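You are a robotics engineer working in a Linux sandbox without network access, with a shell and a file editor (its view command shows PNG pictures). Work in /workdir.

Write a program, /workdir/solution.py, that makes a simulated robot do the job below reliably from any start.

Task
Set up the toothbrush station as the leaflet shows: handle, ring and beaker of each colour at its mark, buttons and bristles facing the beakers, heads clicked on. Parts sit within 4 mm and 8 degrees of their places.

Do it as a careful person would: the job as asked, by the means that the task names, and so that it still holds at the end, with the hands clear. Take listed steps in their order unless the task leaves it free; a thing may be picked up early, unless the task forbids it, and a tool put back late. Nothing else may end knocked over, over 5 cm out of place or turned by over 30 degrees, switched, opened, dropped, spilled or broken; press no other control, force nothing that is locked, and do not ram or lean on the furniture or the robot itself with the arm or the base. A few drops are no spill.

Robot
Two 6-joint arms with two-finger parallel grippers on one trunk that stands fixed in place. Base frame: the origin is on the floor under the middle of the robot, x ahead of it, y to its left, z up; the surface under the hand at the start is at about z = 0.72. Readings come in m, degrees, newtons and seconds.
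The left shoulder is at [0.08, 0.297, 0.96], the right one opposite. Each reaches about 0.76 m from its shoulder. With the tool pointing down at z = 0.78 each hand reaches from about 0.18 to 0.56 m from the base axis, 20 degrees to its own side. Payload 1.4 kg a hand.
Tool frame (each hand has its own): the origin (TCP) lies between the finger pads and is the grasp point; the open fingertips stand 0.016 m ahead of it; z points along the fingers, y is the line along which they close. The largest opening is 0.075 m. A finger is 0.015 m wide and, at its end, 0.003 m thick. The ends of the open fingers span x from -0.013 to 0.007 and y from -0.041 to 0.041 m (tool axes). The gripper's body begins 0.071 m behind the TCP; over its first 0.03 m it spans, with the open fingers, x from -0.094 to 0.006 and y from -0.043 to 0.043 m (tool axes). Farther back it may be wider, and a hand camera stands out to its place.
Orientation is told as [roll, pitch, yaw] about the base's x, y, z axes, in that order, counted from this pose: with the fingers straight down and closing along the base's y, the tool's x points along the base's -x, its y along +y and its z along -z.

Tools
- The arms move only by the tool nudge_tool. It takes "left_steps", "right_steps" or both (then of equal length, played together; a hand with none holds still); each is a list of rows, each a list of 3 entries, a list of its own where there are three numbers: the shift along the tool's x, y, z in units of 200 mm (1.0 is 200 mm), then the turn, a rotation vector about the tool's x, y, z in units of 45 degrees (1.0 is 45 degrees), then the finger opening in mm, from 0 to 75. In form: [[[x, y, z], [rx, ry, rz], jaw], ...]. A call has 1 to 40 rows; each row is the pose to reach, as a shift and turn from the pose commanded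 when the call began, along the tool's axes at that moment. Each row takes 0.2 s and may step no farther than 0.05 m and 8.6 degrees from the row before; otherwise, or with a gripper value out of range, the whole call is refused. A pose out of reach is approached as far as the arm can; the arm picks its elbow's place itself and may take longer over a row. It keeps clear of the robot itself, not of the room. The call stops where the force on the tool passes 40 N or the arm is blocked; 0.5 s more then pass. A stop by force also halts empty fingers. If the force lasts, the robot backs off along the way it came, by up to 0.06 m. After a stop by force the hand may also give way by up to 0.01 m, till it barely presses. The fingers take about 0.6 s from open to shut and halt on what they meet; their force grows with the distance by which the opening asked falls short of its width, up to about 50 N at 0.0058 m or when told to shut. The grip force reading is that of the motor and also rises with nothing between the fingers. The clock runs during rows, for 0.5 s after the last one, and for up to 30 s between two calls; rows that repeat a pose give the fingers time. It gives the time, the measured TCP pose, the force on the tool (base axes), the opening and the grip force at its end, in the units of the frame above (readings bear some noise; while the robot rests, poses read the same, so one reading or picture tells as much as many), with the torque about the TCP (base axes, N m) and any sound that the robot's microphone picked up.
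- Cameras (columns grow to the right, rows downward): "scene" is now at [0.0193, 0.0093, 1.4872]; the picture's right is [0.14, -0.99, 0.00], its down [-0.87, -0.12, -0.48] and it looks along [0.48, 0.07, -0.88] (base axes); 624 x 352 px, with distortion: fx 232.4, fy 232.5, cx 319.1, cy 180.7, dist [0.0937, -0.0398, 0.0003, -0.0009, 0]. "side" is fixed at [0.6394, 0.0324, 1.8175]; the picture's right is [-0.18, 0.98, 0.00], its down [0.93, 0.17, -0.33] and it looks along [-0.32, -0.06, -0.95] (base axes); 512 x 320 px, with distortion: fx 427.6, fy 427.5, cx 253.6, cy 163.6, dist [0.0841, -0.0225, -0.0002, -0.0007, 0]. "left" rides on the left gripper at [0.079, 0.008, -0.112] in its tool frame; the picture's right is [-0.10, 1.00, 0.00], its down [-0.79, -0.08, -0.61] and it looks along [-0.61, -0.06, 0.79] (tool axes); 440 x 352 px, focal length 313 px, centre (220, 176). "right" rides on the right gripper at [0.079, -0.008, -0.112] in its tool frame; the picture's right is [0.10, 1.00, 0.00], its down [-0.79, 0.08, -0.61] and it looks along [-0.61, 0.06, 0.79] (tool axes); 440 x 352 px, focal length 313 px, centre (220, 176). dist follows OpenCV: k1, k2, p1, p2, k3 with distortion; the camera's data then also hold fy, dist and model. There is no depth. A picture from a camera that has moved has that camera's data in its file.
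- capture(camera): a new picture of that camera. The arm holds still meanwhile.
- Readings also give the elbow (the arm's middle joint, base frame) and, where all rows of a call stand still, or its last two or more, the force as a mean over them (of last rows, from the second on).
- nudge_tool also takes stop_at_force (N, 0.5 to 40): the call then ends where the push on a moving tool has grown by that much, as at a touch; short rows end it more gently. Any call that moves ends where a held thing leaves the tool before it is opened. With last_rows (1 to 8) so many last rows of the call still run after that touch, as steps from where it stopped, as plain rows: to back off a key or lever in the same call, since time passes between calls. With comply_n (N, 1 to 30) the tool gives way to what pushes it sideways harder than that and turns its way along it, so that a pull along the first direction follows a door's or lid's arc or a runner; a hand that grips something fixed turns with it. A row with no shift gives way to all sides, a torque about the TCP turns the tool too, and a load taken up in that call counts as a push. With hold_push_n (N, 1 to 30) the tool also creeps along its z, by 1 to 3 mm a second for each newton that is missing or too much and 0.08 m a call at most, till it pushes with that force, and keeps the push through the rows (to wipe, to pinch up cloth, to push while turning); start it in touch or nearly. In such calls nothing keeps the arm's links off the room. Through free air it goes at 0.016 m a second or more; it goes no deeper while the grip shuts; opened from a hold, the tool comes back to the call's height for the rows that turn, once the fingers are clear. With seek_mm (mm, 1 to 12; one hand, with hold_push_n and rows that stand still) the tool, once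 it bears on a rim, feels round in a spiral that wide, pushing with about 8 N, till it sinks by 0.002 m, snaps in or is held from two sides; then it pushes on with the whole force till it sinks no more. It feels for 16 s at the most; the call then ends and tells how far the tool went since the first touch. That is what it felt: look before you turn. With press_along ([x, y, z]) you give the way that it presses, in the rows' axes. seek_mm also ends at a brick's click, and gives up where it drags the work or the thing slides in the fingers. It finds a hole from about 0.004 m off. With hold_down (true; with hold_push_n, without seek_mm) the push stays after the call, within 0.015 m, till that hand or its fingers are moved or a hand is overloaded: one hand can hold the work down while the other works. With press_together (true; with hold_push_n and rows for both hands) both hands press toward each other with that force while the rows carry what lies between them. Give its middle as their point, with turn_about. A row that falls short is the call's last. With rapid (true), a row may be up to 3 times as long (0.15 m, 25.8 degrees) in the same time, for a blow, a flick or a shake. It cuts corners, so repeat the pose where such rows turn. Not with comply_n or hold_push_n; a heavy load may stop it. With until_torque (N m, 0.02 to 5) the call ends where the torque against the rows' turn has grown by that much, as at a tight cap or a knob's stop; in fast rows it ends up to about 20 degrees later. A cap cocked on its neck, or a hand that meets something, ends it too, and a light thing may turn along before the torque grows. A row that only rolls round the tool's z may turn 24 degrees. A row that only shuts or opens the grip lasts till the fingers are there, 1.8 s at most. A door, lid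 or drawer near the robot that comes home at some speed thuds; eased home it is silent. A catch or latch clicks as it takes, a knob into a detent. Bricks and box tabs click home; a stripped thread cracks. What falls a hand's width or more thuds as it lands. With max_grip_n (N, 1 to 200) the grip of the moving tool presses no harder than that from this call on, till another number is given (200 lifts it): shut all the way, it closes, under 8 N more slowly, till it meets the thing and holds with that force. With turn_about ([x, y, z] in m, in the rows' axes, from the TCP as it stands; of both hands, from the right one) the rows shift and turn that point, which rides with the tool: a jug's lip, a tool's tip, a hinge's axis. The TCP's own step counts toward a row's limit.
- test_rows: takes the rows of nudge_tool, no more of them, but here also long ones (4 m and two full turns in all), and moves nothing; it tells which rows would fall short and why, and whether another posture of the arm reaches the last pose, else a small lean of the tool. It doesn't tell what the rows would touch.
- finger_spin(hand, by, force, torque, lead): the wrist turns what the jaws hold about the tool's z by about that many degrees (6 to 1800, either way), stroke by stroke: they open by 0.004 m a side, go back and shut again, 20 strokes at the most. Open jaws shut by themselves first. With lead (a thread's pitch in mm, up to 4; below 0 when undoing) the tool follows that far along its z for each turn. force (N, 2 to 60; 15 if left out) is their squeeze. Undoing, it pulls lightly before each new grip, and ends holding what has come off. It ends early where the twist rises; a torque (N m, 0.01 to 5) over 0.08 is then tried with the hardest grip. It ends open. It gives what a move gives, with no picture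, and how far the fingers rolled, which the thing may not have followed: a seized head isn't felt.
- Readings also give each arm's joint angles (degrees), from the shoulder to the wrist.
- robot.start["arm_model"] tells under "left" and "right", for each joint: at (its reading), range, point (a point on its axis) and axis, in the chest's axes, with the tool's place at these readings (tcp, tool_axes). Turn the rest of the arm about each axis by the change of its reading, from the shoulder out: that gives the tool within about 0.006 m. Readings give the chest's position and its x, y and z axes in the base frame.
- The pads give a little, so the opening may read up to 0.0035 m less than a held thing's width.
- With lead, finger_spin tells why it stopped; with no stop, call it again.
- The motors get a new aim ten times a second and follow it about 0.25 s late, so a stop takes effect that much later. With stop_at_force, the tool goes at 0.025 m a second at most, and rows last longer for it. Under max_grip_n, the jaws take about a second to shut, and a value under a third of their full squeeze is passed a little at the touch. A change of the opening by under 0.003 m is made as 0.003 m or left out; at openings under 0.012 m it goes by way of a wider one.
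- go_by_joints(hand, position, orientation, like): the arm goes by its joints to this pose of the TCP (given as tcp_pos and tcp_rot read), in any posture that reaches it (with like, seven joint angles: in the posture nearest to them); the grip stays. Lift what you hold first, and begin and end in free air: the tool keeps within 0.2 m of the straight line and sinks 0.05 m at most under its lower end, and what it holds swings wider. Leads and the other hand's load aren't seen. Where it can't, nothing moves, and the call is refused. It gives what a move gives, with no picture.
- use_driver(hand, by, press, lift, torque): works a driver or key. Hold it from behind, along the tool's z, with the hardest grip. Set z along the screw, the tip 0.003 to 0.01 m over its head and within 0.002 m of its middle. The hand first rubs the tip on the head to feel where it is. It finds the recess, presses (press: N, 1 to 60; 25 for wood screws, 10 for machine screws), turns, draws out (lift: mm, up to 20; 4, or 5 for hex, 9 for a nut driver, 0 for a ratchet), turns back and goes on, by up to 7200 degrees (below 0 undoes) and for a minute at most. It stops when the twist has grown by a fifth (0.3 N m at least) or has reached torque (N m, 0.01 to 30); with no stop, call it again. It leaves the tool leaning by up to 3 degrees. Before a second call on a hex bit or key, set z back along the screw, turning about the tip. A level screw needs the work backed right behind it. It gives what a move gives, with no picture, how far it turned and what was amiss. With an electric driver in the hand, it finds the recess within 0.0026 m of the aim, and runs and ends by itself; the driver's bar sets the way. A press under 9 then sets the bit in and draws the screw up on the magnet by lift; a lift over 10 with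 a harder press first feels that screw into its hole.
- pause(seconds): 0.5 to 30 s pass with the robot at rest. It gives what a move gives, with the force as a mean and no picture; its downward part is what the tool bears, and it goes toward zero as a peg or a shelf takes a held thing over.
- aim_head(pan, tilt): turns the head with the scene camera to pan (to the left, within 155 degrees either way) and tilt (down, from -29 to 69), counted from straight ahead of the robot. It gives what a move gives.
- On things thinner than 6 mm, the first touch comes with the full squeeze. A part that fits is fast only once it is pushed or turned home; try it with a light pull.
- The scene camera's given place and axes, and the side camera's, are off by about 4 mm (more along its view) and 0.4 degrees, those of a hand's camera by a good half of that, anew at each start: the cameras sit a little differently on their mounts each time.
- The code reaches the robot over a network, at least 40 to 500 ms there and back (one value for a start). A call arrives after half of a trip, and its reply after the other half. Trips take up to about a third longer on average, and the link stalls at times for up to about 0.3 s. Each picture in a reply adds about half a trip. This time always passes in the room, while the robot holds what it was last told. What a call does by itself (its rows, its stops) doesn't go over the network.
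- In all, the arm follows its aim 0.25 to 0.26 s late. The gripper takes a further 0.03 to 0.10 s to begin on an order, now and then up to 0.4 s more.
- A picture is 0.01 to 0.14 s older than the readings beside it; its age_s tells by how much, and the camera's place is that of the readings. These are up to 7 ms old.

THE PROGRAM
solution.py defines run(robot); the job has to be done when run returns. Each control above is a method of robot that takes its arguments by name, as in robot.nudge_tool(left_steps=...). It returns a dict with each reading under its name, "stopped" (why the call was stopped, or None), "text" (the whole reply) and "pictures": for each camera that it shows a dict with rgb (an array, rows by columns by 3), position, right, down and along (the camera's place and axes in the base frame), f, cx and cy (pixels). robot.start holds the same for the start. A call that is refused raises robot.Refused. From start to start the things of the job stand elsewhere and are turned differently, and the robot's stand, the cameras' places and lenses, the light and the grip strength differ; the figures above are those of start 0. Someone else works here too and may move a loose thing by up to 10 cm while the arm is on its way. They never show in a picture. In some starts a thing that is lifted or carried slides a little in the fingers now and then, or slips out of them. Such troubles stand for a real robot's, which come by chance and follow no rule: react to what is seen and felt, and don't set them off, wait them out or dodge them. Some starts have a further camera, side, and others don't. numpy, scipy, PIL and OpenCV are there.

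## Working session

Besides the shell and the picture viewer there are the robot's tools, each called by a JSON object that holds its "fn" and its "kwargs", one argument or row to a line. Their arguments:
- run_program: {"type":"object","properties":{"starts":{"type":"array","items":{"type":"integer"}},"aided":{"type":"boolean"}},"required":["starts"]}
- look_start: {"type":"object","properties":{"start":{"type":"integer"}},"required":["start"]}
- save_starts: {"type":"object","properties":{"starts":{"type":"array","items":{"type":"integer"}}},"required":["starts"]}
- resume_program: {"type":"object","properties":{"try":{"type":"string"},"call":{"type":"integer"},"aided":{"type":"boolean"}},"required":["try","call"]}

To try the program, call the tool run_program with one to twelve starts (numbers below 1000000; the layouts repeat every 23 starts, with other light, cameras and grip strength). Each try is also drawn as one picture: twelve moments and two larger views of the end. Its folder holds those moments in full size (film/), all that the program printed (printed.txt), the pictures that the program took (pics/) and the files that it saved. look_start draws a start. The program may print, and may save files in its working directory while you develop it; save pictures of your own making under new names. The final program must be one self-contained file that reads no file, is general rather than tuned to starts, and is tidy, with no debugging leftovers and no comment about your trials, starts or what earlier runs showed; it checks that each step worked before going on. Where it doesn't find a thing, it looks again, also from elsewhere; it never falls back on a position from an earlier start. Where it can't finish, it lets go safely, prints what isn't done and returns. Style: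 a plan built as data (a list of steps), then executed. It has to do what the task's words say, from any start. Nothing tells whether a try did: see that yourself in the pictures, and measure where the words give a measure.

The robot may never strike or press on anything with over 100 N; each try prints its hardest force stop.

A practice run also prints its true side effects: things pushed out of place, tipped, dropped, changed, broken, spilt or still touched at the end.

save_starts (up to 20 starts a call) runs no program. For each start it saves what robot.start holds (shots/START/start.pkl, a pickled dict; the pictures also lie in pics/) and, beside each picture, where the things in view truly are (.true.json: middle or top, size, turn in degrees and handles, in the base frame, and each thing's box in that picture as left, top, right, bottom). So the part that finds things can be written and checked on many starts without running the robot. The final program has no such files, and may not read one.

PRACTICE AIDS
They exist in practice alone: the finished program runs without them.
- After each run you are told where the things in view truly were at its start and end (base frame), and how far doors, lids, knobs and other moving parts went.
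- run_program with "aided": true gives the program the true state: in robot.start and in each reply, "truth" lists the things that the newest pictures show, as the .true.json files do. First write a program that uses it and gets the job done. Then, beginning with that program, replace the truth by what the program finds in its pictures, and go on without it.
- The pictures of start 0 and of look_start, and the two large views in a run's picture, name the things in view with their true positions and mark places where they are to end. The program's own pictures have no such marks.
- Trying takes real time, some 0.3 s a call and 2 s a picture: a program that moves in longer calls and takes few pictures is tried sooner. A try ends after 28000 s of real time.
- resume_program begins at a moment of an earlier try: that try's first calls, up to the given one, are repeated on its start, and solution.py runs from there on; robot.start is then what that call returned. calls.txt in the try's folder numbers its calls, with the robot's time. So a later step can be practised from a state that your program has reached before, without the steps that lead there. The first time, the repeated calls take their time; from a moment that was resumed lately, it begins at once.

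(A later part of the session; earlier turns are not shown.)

View /workdir/v/a.png

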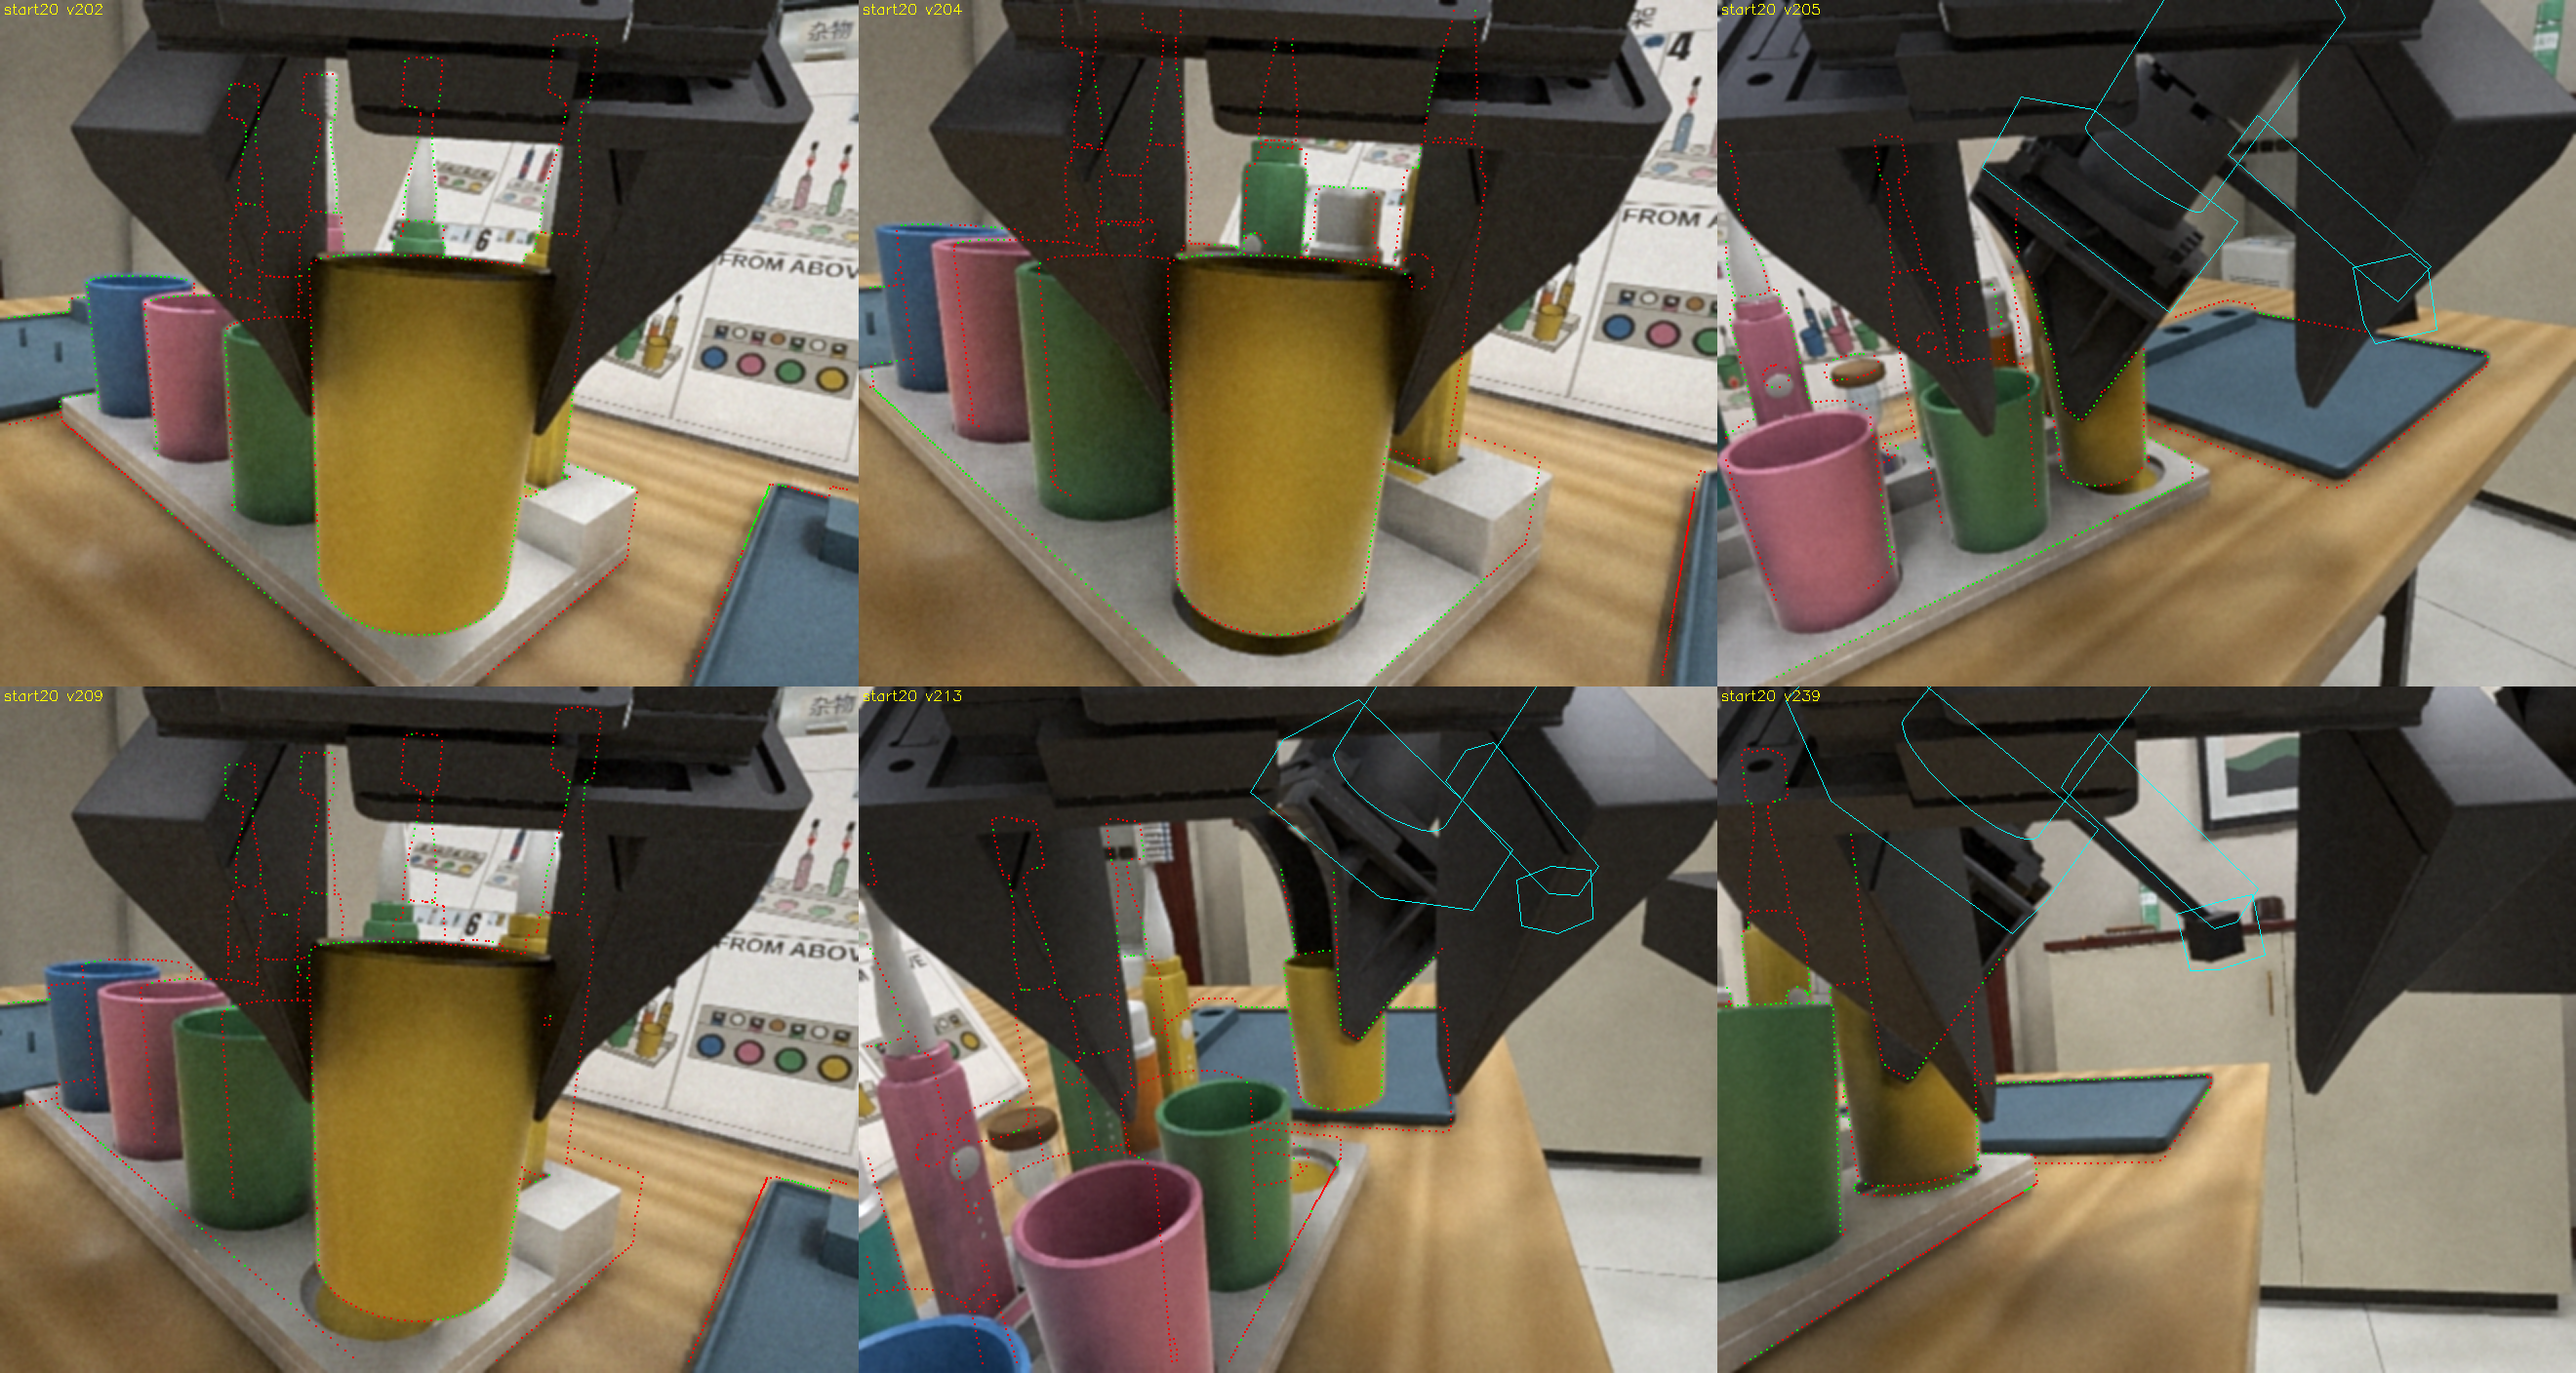

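```bash
cd /workdir && wc -l src/*.py && cat src/f_cell.py
```

```text
   172 src/a_geometry.py
   187 src/b_shapes.py
   162 src/c_belief.py
   326 src/d_vision.py
   306 src/e_arm.py
   266 src/f_cell.py
   457 src/g_work.py
   137 src/h_base.py
   119 src/i_plan.py
  2132 total
# ---------------------------------------------------------------------------- the work cell

SEARCH_X, SEARCH_Y = (180, 820), (-620, 620)
MAP_CELL = 5.
STANDING = spread(sigmas(.7, 25, 6, 2.5))

Grip = collections.namedtuple('Grip', 'width opening squeeze pad heights tilts room')
Grip.__doc__ = """The point pad (tool x and z) takes the part's axis at one of the heights, with one
of the tilts. The fingers come opened by opening beyond the part's width, and like that much room."""

Kind = collections.namedtuple('Kind', 'shape hand racked rims lean grip')
Kind.__doc__ = """hand is 0 for the left and 1 for the right, and racked the height up to which a rack
hides the part. On the way down to its seat it has to pass the rims, tipped by lean (degrees toward
x and y)."""

KINDS = {
    'handle': Kind(handle_shape, 0, 22, (24,), (-4, -4),
                   Grip(23.6, 20, 45, (-4, 4), (72, 78, 66), (34, 40, 46, 52), 6)),
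    'ring': Kind(ring_shape, 0, 0, (27, 8.5), (0, 0),
                 Grip(18.2, 12, 25, (3, 14.4), (3,), (20, 28, 36, 12, 44, 4, -6), 3)),
    'head': Kind(head_shape, 0, 0, (18,), (0, 0),
                 Grip(13.4, 20, 45, (-2, 7), (16,), (36, 44, 52, 28, 60), 6)),
    'dispenser': Kind(dispenser_shape, 1, 22, (24,), (0, -5),
                      Grip(21.7, 18, 45, (-3, 7), (97,), (56, 62, 68, 74), 6)),
    'timer': Kind(timer_shape, 1, 14, (24,), (0, -5),
                  Grip(25.3, 18, 30, (-3, 8.5), (72,), (62, 68, 56, 74, 80), 6)),
    'beaker': Kind(beaker_shape, 1, 0, (6,), (0, 0),
                   Grip(52.3, 22, 25, (-5, 2), (58, 50), (40, 48, 32, 56, 24), 6)),
}


class Part(Body):
    """A part of the station; it is known once it has been found in a picture."""

    def __init__(self, belief, kind, colour, shape):
        super().__init__(belief, None, np.eye(4), np.zeros(6), shape, f'{colour} {kind}'.strip())
        self.kind, self.colour = kind, colour
        self.known, self.placed = False, False
        self.has_front = kind in ('base', 'handle', 'head')

    @property
    def sunk(self):
        """Up to this height a rack may hide the part."""
        return KINDS[self.kind].racked or -np.inf if self.kind in KINDS and not self.parent else -np.inf


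def held_opposite(view, body):
    """If a body is a part in the hand opposite to the camera."""
    return isinstance(body, Part) and isinstance(body.parent, Tool) and body.parent is not view.camera.parent


class Cell:
    """The robot and what it knows of the table."""

    def __init__(self, robot):
        self.robot, self.belief, self.attempt = robot, Belief(), 0
        self.time = 0
        self.arms = [Arm(self, 'left'), Arm(self, 'right')]
        self.base = Part(self.belief, 'base', '', base_shape())
        colours = dict(dispenser=('mint', 'orange'), timer=('sand',))
        self.parts = [Part(self.belief, name, colour, kind.shape(colour))
                      for name, kind in KINDS.items() for colour in colours.get(name, BRUSH_COLOURS)]
        self.trays = [Part(self.belief, 'tray', arm.name, tray_shape(hand))
                      for hand, arm in enumerate(self.arms)]
        self.trunk, self.earlier, self.snaps = trunk_solids(), [], 0
        self.map_axes = [np.arange(*span, MAP_CELL) for span in (SEARCH_X, SEARCH_Y)]
        self.room = np.zeros([len(axis) for axis in self.map_axes])
        self.wall, self.brink = np.zeros((0, 3)), np.zeros((0, 2))

    def part(self, kind, colour):
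        return next(part for part in self.parts if (part.kind, part.colour) == (kind, colour))

    def station(self):
        """The base and the handles in it, which show where it is when it is shaded or covered."""
        return [self.base] + [part for part in self.parts if part.kind == 'handle' and part.placed]

    def bodies(self):
        grippers = [body for arm in self.arms for body in (arm.palm, *arm.fingers)]
        return [part for part in (self.base, *self.trays, *self.parts) if part.known] + grippers

    def cloud(self, ignore):
        """Points on everything that is known."""
        return np.concatenate([self.wall] + [carry(body.pose, body.shape.cloud)
                                             for body in self.bodies() if body not in ignore])

    def call(self, control, **arguments):
        reply = getattr(self.robot, control)(**arguments)
        for arm in self.arms:
            arm.take(reply)
        self.time = reply['time_s']
        self.snaps += 'snap' in reply['text'] or 'click' in reply['text']
        return reply

    def whim(self, count):
        """Random costs that make a repeated attempt choose other poses than the one before."""
        return np.random.default_rng(self.attempt).normal(size=count) * .6 * (self.attempt > 0)

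    # -- looking

    def fit(self, view, body, extra):
        doubt = body.doubt(view.camera) + extra
        distance = np.linalg.norm(body.pose[:3, 3] - view.camera.pose[:3, 3])
        wide = np.sqrt(np.trace(doubt[3:, 3:])) * view.focal / distance > 2.5
        peeping = held_opposite(view, body) and body.shape.high[0] < 10
        fit = view.track(body, view.search(body, doubt) if wide else np.zeros(6), doubt, 1.5 if peeping else 3.)
        fit.surprise = fit.small @ np.linalg.solve(doubt, fit.small)
        return fit

    def observe(self, view, body, leeway=None):
        """Measures a body in a picture: True if seen, False if missing, None if out of sight.

        leeway is the covariance of a motion that may have happened unnoticed.
        """
        fit = self.fit(view, body, spread(sigmas(.3, .3, .4, .4)))
        least = 100 if body in (self.base, *self.trays) else 12
        needed = 28 if held_opposite(view, body) and body.shape.high[0] >= 10 else 1.5 * least
        if leeway is not None and (fit.share < .7 or fit.surprise > 16):
            loose = self.fit(view, body, leeway + spread(sigmas(.3, .3, .4, .4)))
            gain = loose.share - fit.share
            if (loose.count >= max(needed, .6 * fit.count) and loose.share > .75
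                    and loose.surprise < 20 and (gain > .2 or fit.surprise > 16 and gain > -.03)):
                body.loosen(leeway)
                fit = loose
        if fit.count < least:
            return None
        if fit.share < .6 or fit.surprise > 40:
            return False
        self.belief.fuse(body.against(view.camera), fit.information, fit.pull)
        return True

    def leeway(self, part):
        """The covariance of what may happen to a part between two looks."""
        if isinstance(part, Fixture):
            return None
        if isinstance(part.parent, Tool):
            return spread(sigmas(0, 0, 0, 4)) + spread(np.array([.3 * DEG, 6 * DEG, .3 * DEG, 2, .1, 2]),
                                                       inverse(part.local))
        if part in (self.base, *self.trays):
            return spread(sigmas(.1, 4, 8, .2))
        return spread(sigmas(1.5, .3, .3, 1) if part.placed else sigmas(1, 12, 6, 2))

    def look(self, arm, *parts):
        """Takes a picture and measures the base and the parts; tells for each if it was seen."""
        self.view = view = arm.capture()
        if self.base.known and not arm.balanced:
            pose = self.base.pose @ motion(view.search(self.base, self.base.doubt(view.camera)))
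            white = view.balance(self.base, pose)
            if white is not None:
                arm.white = arm.white * white
        seen = {part: self.observe(view, part, self.leeway(part)) if part.known else None
                for part in dict.fromkeys((self.base, *parts))}
        arm.balanced |= bool(seen[self.base])
        return seen

    def detect(self, view, part):
        """Searches a whole picture for a part that stands on the table or on a tray."""
        places = grid(*self.map_axes, (TABLE + 4,))
        places = places[view.within(view.project(shift(z=part.shape.centre[2]), places), 0)]
        poses, best = frame(places) @ turn(-90), (0, None)
        merit = view.promise(part, poses)
        poses, merit = poses[merit > .1], merit[merit > .1]
        for earlier in self.earlier if len(poses) else ():
            merit += .6 * earlier.promise(part, poses)
        for pose, promise in peaks(poses, merit, 3):
            part.restart(None, pose, STANDING)
            fit = self.fit(view, part, 0)
            pose = pose @ motion(fit.small)
            agreement = view.scores(part, pose, pose[None])[0]
            if fit.count >= 12 and fit.share > .6 and agreement > .4:
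                best = max(best, (fit.share + agreement + promise, pose), key=lambda pair: pair[0])
        if best[0]:
            part.restart(None, upright(best[1]), STANDING)
            self.stand(part)
            part.known = bool(self.observe(view, part))
            view.bodies, view.maps = self.bodies(), {}
        return part.known

    def stand(self, part):
        """Takes in that a part stands upright on the table or on a tray."""
        pose = upright(part.pose)
        pose[2, 3] = TABLE + TRAY_FLOOR - (part.kind == 'ring')
        part.assume(None, pose, sigmas(.7, np.inf, np.inf, 2.5))

    def chart(self, view):
        """Maps the free room round each place, the table's near brink, and the leaflet behind."""
        wood = np.float32(likeness(view.rgb, 'wood') > .4)
        view.paint(wood, self.base.pose, Solid(None, box(*np.c_[self.base.shape.low - 8,
                                                                self.base.shape.high + 8])), 1)
        bare = pick_pixels(wood, view.project(np.eye(4), grid(*self.map_axes, (TABLE,))))
        bare = cv2.medianBlur(np.uint8(bare > .5).reshape(self.room.shape), 3)
        xs, ys = self.map_axes
        farthest = (bare * xs[:, None]).max(0)
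        self.wall = np.array([(x + 10, y, z) for x, y in zip(farthest[::2], ys[::2])
                              for z in TABLE + np.arange(0, 300, 15) if x > 500]).reshape(-1, 3)
        self.brink = np.c_[median_filter(np.where(bare, xs[:, None], xs[-1]).min(0), 25), ys]
        free = bare | (xs[:, None] < np.median(self.brink[:, 0]) + 15)
        self.room = MAP_CELL * (cv2.distanceTransform(free, cv2.DIST_L2, 5)
                                - cv2.distanceTransform(1 - free, cv2.DIST_L2, 5))
        self.earlier = [view.frozen()]

    def room_at(self, points):
        cells = (points[..., :2] - [SEARCH_X[0], SEARCH_Y[0]]) / MAP_CELL
        return pick_pixels(self.room, cells[..., ::-1], cv2.BORDER_REPLICATE)

    # -- searching

    def overview(self, pan=0., tilt=60.):
        """Finds the base roughly with the head's camera, and charts the table."""
        for arm in self.arms:
            arm.park()
        self.call('aim_head', pan=pan, tilt=tilt)
        picture = self.robot.capture(camera='scene')['pictures']['scene']
        view = View(picture, Fixture(self.belief, None, picture_pose(picture)), WHITE, [])
        poses = frame(grid(np.arange(240, 700, 10), np.arange(-300, 300, 10), (TABLE,)))
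        poses = (poses[:, None] @ turn(np.arange(0, 360, 8))).reshape(-1, 4, 4)
        self.base.known = False
        for pose, _ in peaks(poses, view.promise(self.base, poses), 1):
            self.base.restart(None, pose, spread(sigmas(.1, 5, 8, .5)))
            pose = pose @ motion(view.search(self.base, self.base.doubt(None)))
            self.base.restart(None, frame((*pose[:2, 3], TABLE)) @ turn(heading(pose)),
                              spread(sigmas(.1, 3, 7, .5)))
            self.base.known = True
            view.balance(self.base, self.base.pose)
            self.chart(view)
        return view

    def view_from_above(self, arm, point, swing=0., distance=340.):
        """Brings a hand's camera high over a point; swing turns it off the arm's own bearing."""
        outward = np.degrees(np.arctan2(point[1] - SHOULDER[1] * arm.side, point[0] - SHOULDER[0]))
        return arm.visit(arm.vantages(
            np.array([point]), (distance, distance + 40), (45, 55, 65, 75, 85),
            lambda bearing, far, elevation: abs(wrap(bearing - outward - swing)) / 40
            + abs(elevation - 55) / 30 + far / 100, self.bodies()))

    def measure_base(self, arm, swings):
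        """Looks at the base and at the hand's own fingers, which calibrates that arm."""
        seen = False
        for swing in swings:
            if self.view_from_above(arm, self.base.pose[:3, 3], swing * arm.side, 320.):
                look = self.look(arm, *self.station(), *arm.fingers)
                seen |= any(look[body] for body in self.station())
        return seen

    def search(self, arm, parts, spots):
        """Looks at one spot after another till all of the parts are found."""
        for x, y in spots:
            if all(part.known for part in parts):
                break
            if self.view_from_above(arm, np.array([x, y, TABLE + 30])):
                self.look(arm, *parts)
                for part in parts:
                    if not part.known:
                        self.detect(self.view, part)
                self.earlier.append(self.view.frozen())
        return all(part.known for part in parts)

    def measure_tray(self, hand):
        """Places a tray by the parts in its rack, then measures it with all that lies on it."""
        arm, tray = self.arms[hand], self.trays[hand]
        parts = [part for part in self.parts if KINDS[part.kind].hand == hand]
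        racked = [part.pose[:2, 3] for part in parts if part.kind in ('handle', 'dispenser')]
        tray.restart(None, shift(*np.mean(racked, 0), TABLE) @ turn(-90) @ shift(0, -RACK_Y[hand]),
                     spread(sigmas(.5, 2, 5, 2)))
        tray.known = True
        if self.view_from_above(arm, carry(tray.pose, np.array([[0., -70, 0]]))[0]):
            tray.known = self.look(arm, tray, *parts)[tray] is not False
```

```bash
cd /workdir && cat src/g_work.py
```

```text
# ---------------------------------------------------------------------------- picking

APPROACH, LETTING_GO, RING_FEELING_JAW = 45., 4.5, 13.
TOUCH_GIVE = .5
ROCKING, ROCKING_TORQUE = dict(ring=12, timer=30), 150


def holder_of(cell, part):
    """The body that takes a part, and the part's place on it."""
    if part.kind in ('ring', 'head'):
        return cell.part('handle', part.colour), shift(z=SHOULDER_Z if part.kind == 'ring' else COLLAR_TOP)
    return cell.base, shift(MARK_X[part.colour], RECESS_Y if part.kind == 'beaker' else POCKET_Y, SEAT_Z)


def seat_of(cell, part):
    holder, local = holder_of(cell, part)
    return holder.pose @ local


def backed_off(poses, distance):
    """Tool poses drawn back along the fingers."""
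    return poses @ shift(z=-distance)


class Grasp:
    """A hand's pose on a part, and the turn about its axis with which the part is set in."""

    def __init__(self, part, height, tilt, yaw):
        grip = KINDS[part.kind].grip
        self.local = hand_pose((0, 0, height), yaw, tilt) @ shift(-grip.pad[0], 0, -grip.pad[1])
        self.height, self.tilt, self.yaw, self.twist = height, tilt, yaw, 0.
        self.width, self.opening, self.origin = grip.width, min(grip.width + grip.opening, OPEN), None


def best_of(arm, paths, jaws, ignore, bonus, room, least=1.):
    """Of paths (rows of tool poses), the index and the merit of the roomiest one within reach."""
    slack = arm.slack(paths).min(1)
    hope = np.minimum(slack / 2, 12) + bonus
    best = None, -np.inf
    for k in np.argsort(-hope):
        if slack[k] > 3 and hope[k] > best[1]:
            gap = arm.clearance(paths[k], jaws, ignore, floor_height=-np.inf).min()
            merit = hope[k] - 3 * max(0, room - gap) - .5 * max(0, 2.3 * room - gap)
            if gap > least and merit > best[1]:
                best = k, merit
    return best


def plan_grasp(cell, arm, part):
    """The grasp that leaves the most room both where the part stands and at its seat, or None."""
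    kind, seat, start = KINDS[part.kind], seat_of(cell, part), upright(part.pose)
    holder, width = holder_of(cell, part)[0], kind.grip.width
    yaws = {'handle': np.array([90.]), 'head': np.arange(50., 131, 10)}.get(
        part.kind, np.arange(0., 360, 10) - heading(start))
    groups = [[k] for k in range(len(yaws))] if part.has_front else [list(range(len(yaws)))]
    ignore = (part, holder, cell.part('ring', part.colour)) if holder is not cell.base else (part,)
    whims, best = 3 * cell.whim(len(yaws)), (None, -np.inf)
    for rank, (height, tilt) in enumerate(itertools.product(kind.grip.heights, kind.grip.tilts)):
        if 12 - rank * .7 < best[1]:
            break
        grasps = [Grasp(part, height, tilt, yaw) for yaw in yaws]
        tools, opening = np.array([grasp.local for grasp in grasps]), grasps[0].opening
        taking = start @ np.stack([backed_off(tools, APPROACH), backed_off(tools, 8), tools, tools, tools,
                                   shift(z=30) @ tools], 1)
        jaws = np.array([opening, opening, opening, (opening + width) / 2, width, width])
        setting = seat @ np.stack([tools, backed_off(tools, 25), backed_off(tools, APPROACH),
                                   shift(z=kind.rims[0] + 8) @ tools], 1)
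        in_hand = carry(inverse(tools[0]), part.shape.cloud)
        if min(solid.distance(in_hand).min() for solid in arm.palm.shape.solids) < 4:
            continue
        for group in groups:
            take, first = best_of(arm, taking[group], jaws, (part,), whims[group], kind.grip.room)
            put, second = best_of(arm, setting[group], width + LETTING_GO, ignore,
                                  -abs(wrap(yaws[group] - 90)) / 40, 6, -1.5)
            if take is not None and put is not None and min(first, second) - rank * .7 > best[1]:
                grasp = grasps[group[take]]
                grasp.twist = yaws[group[put]] - grasp.yaw
                best = grasp, min(first, second) - rank * .7
    return best[0]


def pose_on(part, local):
    """A function that gives a hand's pose on a standing part, as the part's estimate improves."""
    facing = heading(part.pose)

    def goal():
        pose = upright(part.pose) if part.kind == 'ring' else part.pose
        return (pose if part.has_front else pose @ turn(facing - heading(pose))) @ local
    return goal


def come_near(cell, arm, part, goal, jaw):
    """Brings the hand in front of its goal on a part, and makes sure that the part is there."""
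    place, tray = part.pose[:3, 3], cell.trays[:part.kind in ('ring', 'head')]
    arm.travel(backed_off(goal(), APPROACH), jaw)
    if not cell.look(arm, *tray, part)[part] or np.linalg.norm(part.pose[:3, 3] - place) > 12:
        part.known = False
        raise Trouble(f'the {part.name} is no longer where it was')


def feel_height(arm, part, start, level):
    """Lowers the fingertips onto a surface at level over the part's foot, which tells its height."""
    def tips():
        corners = np.concatenate([carry(finger.pose, finger.shape.corners) for finger in arm.fingers])
        return corners[:, 2].min() - part.pose[2, 3] - level + TOUCH_GIVE

    arm.settle(start)
    above = arm.pose
    for depth in tips() + np.array([4., 9.]):
        arm.creep(arm.command_for(shift(z=-depth) @ above))
        say('   felt', round(tips(), 1), 'lag', round(arm.pose[2, 3] - above[2, 3] + depth, 1))
        if arm.pose[2, 3] > above[2, 3] - depth + 2.5:
            part.assume(arm.tool, shift(z=tips()) @ part.pose, sigmas(np.inf, np.inf, np.inf, .5))
            break
    arm.creep(arm.command_for(above), pace=3)


def come_close(cell, arm, part, goal, jaw):
    """Brings the hand from near its goal onto it. Small parts are hard to range, and so are felt."""
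    if part.kind == 'ring':
        arm.move(shift(z=20) @ goal(), pace=8, jaw=RING_FEELING_JAW)
        feel_height(arm, part, shift(z=13) @ goal(), RING_HEIGHT)
        arm.set_jaw(max(jaw, 30))
        cell.look(arm, part)
        arm.set_jaw(jaw)
    else:
        arm.settle(backed_off(goal(), 22))
    if part.kind == 'head':
        feel_height(arm, part, shift(z=2) @ goal(), 0)
    with arm.other.imagined(arm.other.rest):
        if arm.clearance(goal()[None], jaw, (part,), floor_height=-np.inf)[0] < -.5:
            arm.move(backed_off(arm.pose, APPROACH), pace=8)
            raise Trouble(f'there is too little room at the {part.name}')
    if part.kind == 'ring':
        arm.reach(lambda: shift(z=10) @ goal(), .8)
        arm.creep(arm.command_for(goal()), pace=2.5)
    else:
        arm.settle(goal())
        cell.look(arm, part)
        if arm.off(goal()) > 1.2:
            arm.reach(goal, 1.2)


def draw_out(cell, arm, ring):
    """Draws a ring that is hemmed in to a free spot, with a corner of the shut fingers in its hole."""
    place, cloud = ring.pose[:3, 3], cell.cloud((ring,))
    cloud = np.r_[cloud[abs(cloud[:, 2] - place[2] - RING_HEIGHT) < RING_HEIGHT - 2, :2], cell.brink]
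    ways = turn(np.arange(0, 360, 15))[:, :3, 0] * 14
    way = ways[np.argmax(sum(cdist((place + ways * share)[:, :2], cloud).min(1) for share in (.5, 1)))]
    yaws, tilts = grid(np.arange(0, 360, 10), (32, 22, 14)).T
    tools = hand_pose((0, 0, RING_HEIGHT - 3), yaws, tilts) @ frame(-FINGERTIP)
    paths = upright(ring.pose) @ np.stack([backed_off(tools, APPROACH), shift(z=2) @ tools], 1)
    paths = np.concatenate([paths, frame(way) @ paths], 1)
    best = best_of(arm, paths, 0., (ring,), tilts / 5 + 3 * cell.whim(len(paths)), 3)[0]
    if best is None:
        raise Trouble(f'there is no clear way to the {ring.name}')
    say('   draw out', yaws[best] + heading(ring.pose), tilts[best], way)
    goal = pose_on(ring, shift(z=2) @ tools[best])
    come_near(cell, arm, ring, goal, 30.)
    come_close(cell, arm, ring, goal, 0.)
    start = shift(z=-3) @ arm.pose
    arm.creep(arm.pressing(start, -1.5 * UP, FINGERTIP),
              arm.pressing(frame(way) @ start, unit(way) - 1.5 * UP, FINGERTIP),
              arm.command_for(frame(way) @ start))
    ring.restart(None, frame(way) @ upright(ring.pose), STANDING)
    arm.move(shift(z=12) @ arm.pose, backed_off(shift(z=12) @ arm.pose, APPROACH), pace=6)
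    arm.set_jaw(OPEN)
    ring.known = bool(cell.look(arm, ring)[ring])
    if not ring.known:
        raise Trouble(f'the {ring.name} did not come along')


def take_hold(cell, arm, part, grasp):
    """Shuts the fingers on a part."""
    goal = pose_on(part, grasp.local)
    come_near(cell, arm, part, goal, grasp.opening)
    come_close(cell, arm, part, goal, grasp.opening)
    miss = between(goal(), arm.pose)
    if np.linalg.norm(miss[3:]) < 3:
        arm.set_jaw(0, max_grip_n=KINDS[part.kind].grip.squeeze)
    say('   miss', miss[3:], 'width', round(arm.width, 1), grasp.width)
    if abs(arm.width - grasp.width) > 4:
        arm.set_jaw(grasp.opening)
        arm.move(backed_off(arm.pose, APPROACH))
        part.known = False
        raise Trouble(f'the fingers missed the {part.name}')
    in_hand = inverse(grasp.local @ motion(miss * [0, 1, 0, 1, 0, 1]))
    sight = np.r_[0, 0, 0, unit(carry(inverse(in_hand), arm.mount[None, :3, 3])[0])]
    part.restart(arm.tool, in_hand, spread(np.array([.5 * DEG, 1.5 * DEG, .5 * DEG, .8, .2, .8]), inverse(in_hand))
                 + spread(sigmas(0, 1.5, 0, 0)) + 1.5 * np.outer(sight, sight))
    arm.held, arm.grasp, grasp.origin, part.placed = part, grasp, arm.pose, False


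def let_go(arm, part, jaw):
    """Opens the fingers round a part that stands on the table or a tray, and draws them back."""
    arm.held = None
    arm.set_jaw(jaw)
    part.attach(None)
    arm.move(backed_off(arm.pose, APPROACH), pace=8)


def rock_loose(arm, part, tray):
    """Lifts a part a little; if it is jammed at the tray's lip, it is rocked till it comes free."""
    start, foot = arm.pose, frame(part.pose[:3, 3])
    side = unit(start[:3, 1] * [1, 1, 0])
    axes = np.cross(UP, np.outer((1, -1), side * np.sign(side @ (foot - tray.pose)[:3, 3])))
    angles, hand = np.arange(0, ROCKING[part.kind] + 1, 3), inverse(foot) @ start
    for stroke in range(8):
        arm.creep(arm.command_for(shift(z=7 + (stroke > 0)) @ start))
        say('   pull', arm.pull(), 'rise', (arm.pose - start)[:3, 3], 'w', arm.width)
        if arm.pull()[2] < 1.8:
            return
        arm.set_jaw(0, max_grip_n=200)
        paths = [foot @ shift(z=1 + 13 * np.sin(angles * DEG) * (part.kind == 'timer')) @ turn(angles, axis) @ hand
                 for axis in axes[:1 + (part.kind == 'timer')]]
        counts = [np.argmin(np.r_[np.minimum(arm.slack(path), arm.clearance(path, arm.width, (tray,), None, -np.inf)), 0] > 1)
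                  for path in paths]
        best = np.argmax(counts)
        path = paths[best][:max(counts[best], 1)]
        say('   rock', counts)
        out, back = ([arm.pressing(pose, 1.5 * UP, part.local[:3, 3], way * ROCKING_TORQUE * axes[best])
                      for pose in path[::way]] for way in (1, -1))
        arm.creep(*out, pace=8)
        say('   out', between(foot, arm.pose @ inverse(hand)) / ([DEG] * 3 + [1] * 3), arm.pull(), arm.width)
        arm.creep(*back, pace=8)
        say('   back', between(foot, arm.pose @ inverse(hand)) / ([DEG] * 3 + [1] * 3), arm.pull(), arm.width)
    arm.creep(arm.command_for(start))
    raise Trouble(f'the {part.name} is stuck in the tray')


def pick(cell, arm, part):
    """Takes a part from where it stands."""
    if np.linalg.norm(arm.other.pose[:2, 3] - part.pose[:2, 3]) < 260:
        arm.other.park()
    with arm.other.imagined(arm.other.rest):
        kind, grasp = KINDS[part.kind], plan_grasp(cell, arm, part)
    if part.kind == 'ring' and (grasp is None or cell.attempt == 3):
        arm.other.park()
        draw_out(cell, arm, part)
        grasp = plan_grasp(cell, arm, part)
    if grasp is None:
        raise Trouble(f'there is no clear grasp of the {part.name}')
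    say('   grasp', grasp.height, grasp.tilt, grasp.yaw, grasp.twist)
    take_hold(cell, arm, part, grasp)
    tray = cell.trays[kind.hand]
    to_lip = max(abs(inverse(tray.pose) @ part.pose)[:2, 3] - TRAY_HALF)
    if tray.known and abs(to_lip) < 20 and part.kind in ROCKING:
        try:
            rock_loose(arm, part, tray)
        except Trouble:
            let_go(arm, part, grasp.opening)
            raise
    arm.move(shift(z=36 if kind.racked else 30) @ arm.pose, pace=6)
    say('   lifted lag', round(arm.lag, 1))
    cell.look(arm, part)


# ---------------------------------------------------------------------------- placing

LATTICE = np.array([(1.3 * (i + j % 2 / 2), 1.15 * j) for i in range(-3, 4) for j in range(-4, 5)])
FEELING_OFFSETS = LATTICE[np.argsort(np.linalg.norm((LATTICE - [.01, .1]) / [1, 1.5], axis=1))][:21]
SNAP_FORCES = (16, 21, 26)
SNAP_COURSE = np.r_[np.linspace(.2, 1, 16), np.ones(6), np.linspace(.9, .05, 10)]
PLACE_TOLERANCE, TURN_TOLERANCE = 4., 8.


def is_seated(cell, part):
    """If the part is estimated to sit at its place."""
    offset = inverse(seat_of(cell, part)) @ part.pose
    return (np.linalg.norm(offset[:3, 3]) < PLACE_TOLERANCE and lean(offset) < TURN_TOLERANCE
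            and not (part.has_front and abs(heading(offset)) > TURN_TOLERANCE))


def watch(cell, carrier, goal, point, subjects, anew=False):
    """Sets the other hand's camera where it sees a point from the side, with the carrier at goal.

    With anew it is to look from another way than it does now. Gives the arm that is to watch:
    the carrier itself if the other finds no place.
    """
    observer = carrier.other
    facing, now = heading(goal @ FINGERS_DOWN), unit(point - observer.camera.pose[:3, 3])

    def cost(bearing, far, elevation):
        parallax = np.degrees(np.arccos(np.clip(sight_line(bearing, elevation) @ now, -1, 1)))
        return (abs(abs(wrap(bearing - facing)) - 70) / 20 + far / 60 + abs(elevation - 28) / 25
                + 5 * anew * ramp(parallax, 32, 0))

    with carrier.imagined(goal):
        poses = observer.vantages(point + grid((-8, 8), (-8, 8), (2, 14)), (190, 220, 250, 280, 310, 350, 400),
                                  (12, 20, 28, 36, 45), cost, subjects)
    if observer.visit(poses):
        return observer
    observer.park()
    return carrier


class Placing:
    """Sets the held part into its seat, watched by the other hand."""

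    def __init__(self, cell, arm):
        self.cell, self.arm, self.part, self.observer = cell, arm, arm.held, arm
        self.kind, self.holder = KINDS[self.part.kind], holder_of(cell, self.part)[0]
        self.facing = heading(seat_of(cell, self.part) @ turn(arm.grasp.twist) @ arm.grasp.local
                              @ FINGERS_DOWN)
        self.low_side, self.clear = unit(np.array(self.kind.lean, float)), self.kind.rims[0]

    @property
    def rise(self):
        """Where the part's foot is, seen from its seat."""
        return (inverse(seat_of(self.cell, self.part)) @ self.part.pose)[:3, 3]

    def goal(self, height, offset=(0, 0), leaning=0.):
        """The hand's pose with the part so high over its seat."""
        pose, hand = seat_of(self.cell, self.part) @ shift(*offset, height), inverse(self.part.local)
        spin = 0 if self.part.has_front else self.facing - heading(pose @ hand @ FINGERS_DOWN)
        return pose @ turn(leaning, np.cross(UP, (*self.kind.lean, 0))) @ turn(spin) @ hand

    def command(self, height, offset=(0, 0), leaning=0., down=0., aside=0.):
        """The command for that pose, with the foot pressing down and toward its low side."""
        force = seat_of(self.cell, self.part)[:3, :3] @ np.r_[aside * self.low_side, -down]
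        return self.arm.pressing(self.goal(height, offset, leaning), force, self.part.local[:3, 3])

    def look(self, arm):
        """Measures the part and its holder; the carrier's fingers tell where a hidden part is."""
        fingers = self.arm.fingers if arm is not self.arm and self.holder is not self.cell.base else ()
        return self.cell.look(arm, *self.cell.station(), *fingers, self.part)

    def standoff(self):
        """A pose from which the carrier sees past the part to its seat."""
        poses = np.array([frame(-back * turn(self.facing)[:3, 0] + up * UP) @ self.goal(self.clear + 8)
                          for back in (50, 35, 20, 0) for up in (6, 25)])
        gaps = self.arm.clearance(poses, self.arm.width, load=(self.part.shape, self.part.local))
        return poses[np.argmax(np.minimum(np.minimum(gaps, 2 * self.arm.slack(poses)), 10))]

    def present(self, anew):
        """Sends the other hand to watch, and holds the part before its seat; gives what was seen."""
        cell, arm = self.cell, self.arm
        self.observer = watch(cell, arm, self.goal(self.clear + 8),
                              carry(seat_of(cell, self.part), self.clear * UP[None])[0],
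                              (self.part, self.holder), anew)
        seen = self.look(self.observer)
        station = [seen[body] for body in cell.station()]
        if False in station and not any(station) and not anew:
            cell.base.known = False
            raise Trouble('the base is no longer where it was')
        arm.travel(self.standoff())
        return seen, self.look(arm), self.look(self.observer)

    def approach(self):
        """Brings the part over its seat, and has both measured from two sides."""
        arm, witnesses = self.arm, self.cell.station() if self.holder is self.cell.base else [self.holder]
        looks = self.present(False)
        if self.part.kind in ('dispenser', 'timer') or self.cell.attempt:
            looks += self.present(True)
        arm.move(self.goal(self.clear + 11), pace=8)
        arm.settle(self.goal(self.clear + 6))
        looks += (self.look(arm),)
        if not any(seen[body] for seen in looks for body in witnesses):
            raise Trouble(f'the {self.holder.name} is not to be seen')

    def peck(self, rim, offset):
        """Tries to pass a rim at an offset, with the lower edge of the foot first if it is tipped."""
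        arm, low_side = self.arm, self.low_side
        if low_side.any():
            behind = offset - 2.2 * low_side
            arm.creep(self.command(rim - 1, behind, 1), self.command(rim - 1.5, behind, 1, down=.7),
                      self.command(rim - 2, offset + low_side, 1, down=1, aside=1.8),
                      self.command(rim - 4, offset + low_side, .2, down=1.3, aside=.8), pace=2)
        else:
            arm.creep(self.command(rim - 8, offset))
        say('   peck', offset, '->', self.rise, arm.force)
        return self.rise[2] < rim - 3

    def enter(self, rim, offsets):
        """Feels for the way past a rim. The first touch on the rim tells how high the part truly is."""
        arm, part = self.arm, self.part
        for count, offset in enumerate(offsets):
            above = rim + 3 + 1.5 * self.low_side.any(), offset - 2.2 * self.low_side, 1
            arm.settle(self.goal(*above))
            if count % 7 == 0:
                self.look(self.observer)
            if np.linalg.norm(self.rise[:2] - above[1]) > .5:
                arm.reach(lambda: self.goal(*above), .8)
            say('   above', self.rise, 'rot', between(seat_of(self.cell, part), part.pose)[:3] / DEG)
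            if self.peck(rim, offset):
                return
            if count == 0 and self.holder is not self.cell.base and abs(self.rise[2] - rim) < 4:
                before = self.rise
                part.assume(self.holder, shift(z=rim - .5 - self.rise[2]) @ part.pose,
                            sigmas(np.inf, np.inf, np.inf, .6))
                say('   touch', self.rise - before)
            arm.creep(self.command(rim + 3, offset, 1), pace=3)
        raise Trouble(f'the {part.name} does not go in')

    def lower(self):
        """Lowers the part till it bears on its seat."""
        self.arm.creep(self.command(-2), pace=2)
        for force in (2, 4, 7):
            self.arm.creep(self.command(-1, down=force), pace=4)
            say('   push', force, self.rise, between(seat_of(self.cell, self.part), self.part.pose)[:3] / DEG, self.arm.force)
            if self.rise[2] < 2:
                break
        home = abs(self.rise[2] + 1) < 3.5
        self.arm.creep(self.command(max(self.rise[2], 0) - 1), pace=5)
        if not home:
            raise Trouble(f'the {self.part.name} does not go home')

    def snap_on(self):
        """Presses a head onto its shaft; tells if it snapped. Once on, it is not pulled back."""
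        self.arm.creep(self.command(2))
        say('   down', self.rise, self.arm.force)
        if self.rise[2] < 6.5:
            raise Trouble(f'the {self.part.name} went past the shaft')
        snaps = self.cell.snaps
        for force in SNAP_FORCES:
            self.arm.dither([self.command(0, down=share * force) for share in SNAP_COURSE])
            say('   press', force, self.rise, self.arm.force)
            if self.cell.snaps > snaps:
                return True
        return self.rise[2] < 2

    def release(self):
        """Lets go, and tells if a picture then shows the part out of its place."""
        arm, part = self.arm, self.part
        arm.held, part.placed = None, True
        arm.set_jaw(arm.grasp.width + LETTING_GO + 2.5 * (part.kind != 'timer'))
        part.attach(self.holder)
        part.loosen(spread(sigmas(1, 1, .6, 1.5)))
        arm.move(backed_off(arm.pose, APPROACH), pace=6)
        seen = self.look(self.observer)[part] or self.look(arm)[part]
        say('   left', self.rise, 'rot', between(seat_of(self.cell, part), part.pose)[:3] / DEG)
        astray = seen and not is_seated(self.cell, part)
        if part.kind == 'handle' and not astray:
            part.assume(self.holder, seat_of(self.cell, part), sigmas(1, 1, .4, .5))
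        return astray


def place(cell, arm, part):
    placing = Placing(cell, arm)
    placing.approach()
    try:
        for rim in placing.kind.rims:
            placing.enter(rim, FEELING_OFFSETS[:9] * 2.3 if rim > placing.kind.rims[-1] else FEELING_OFFSETS)
        snapped = placing.snap_on() if part.kind == 'head' else placing.lower()
    except Trouble:
        if arm.held:
            arm.move(placing.goal(placing.clear + 15), pace=4)
        raise
    astray = placing.release()
    if part.kind == 'head' and not snapped:
        print(f'Not done: the {part.name} did not snap on')
    elif astray and placing.holder is cell.base:
        part.attach(None)
        part.placed = False
        raise Trouble(f'the {part.name} does not sit in its place')
```

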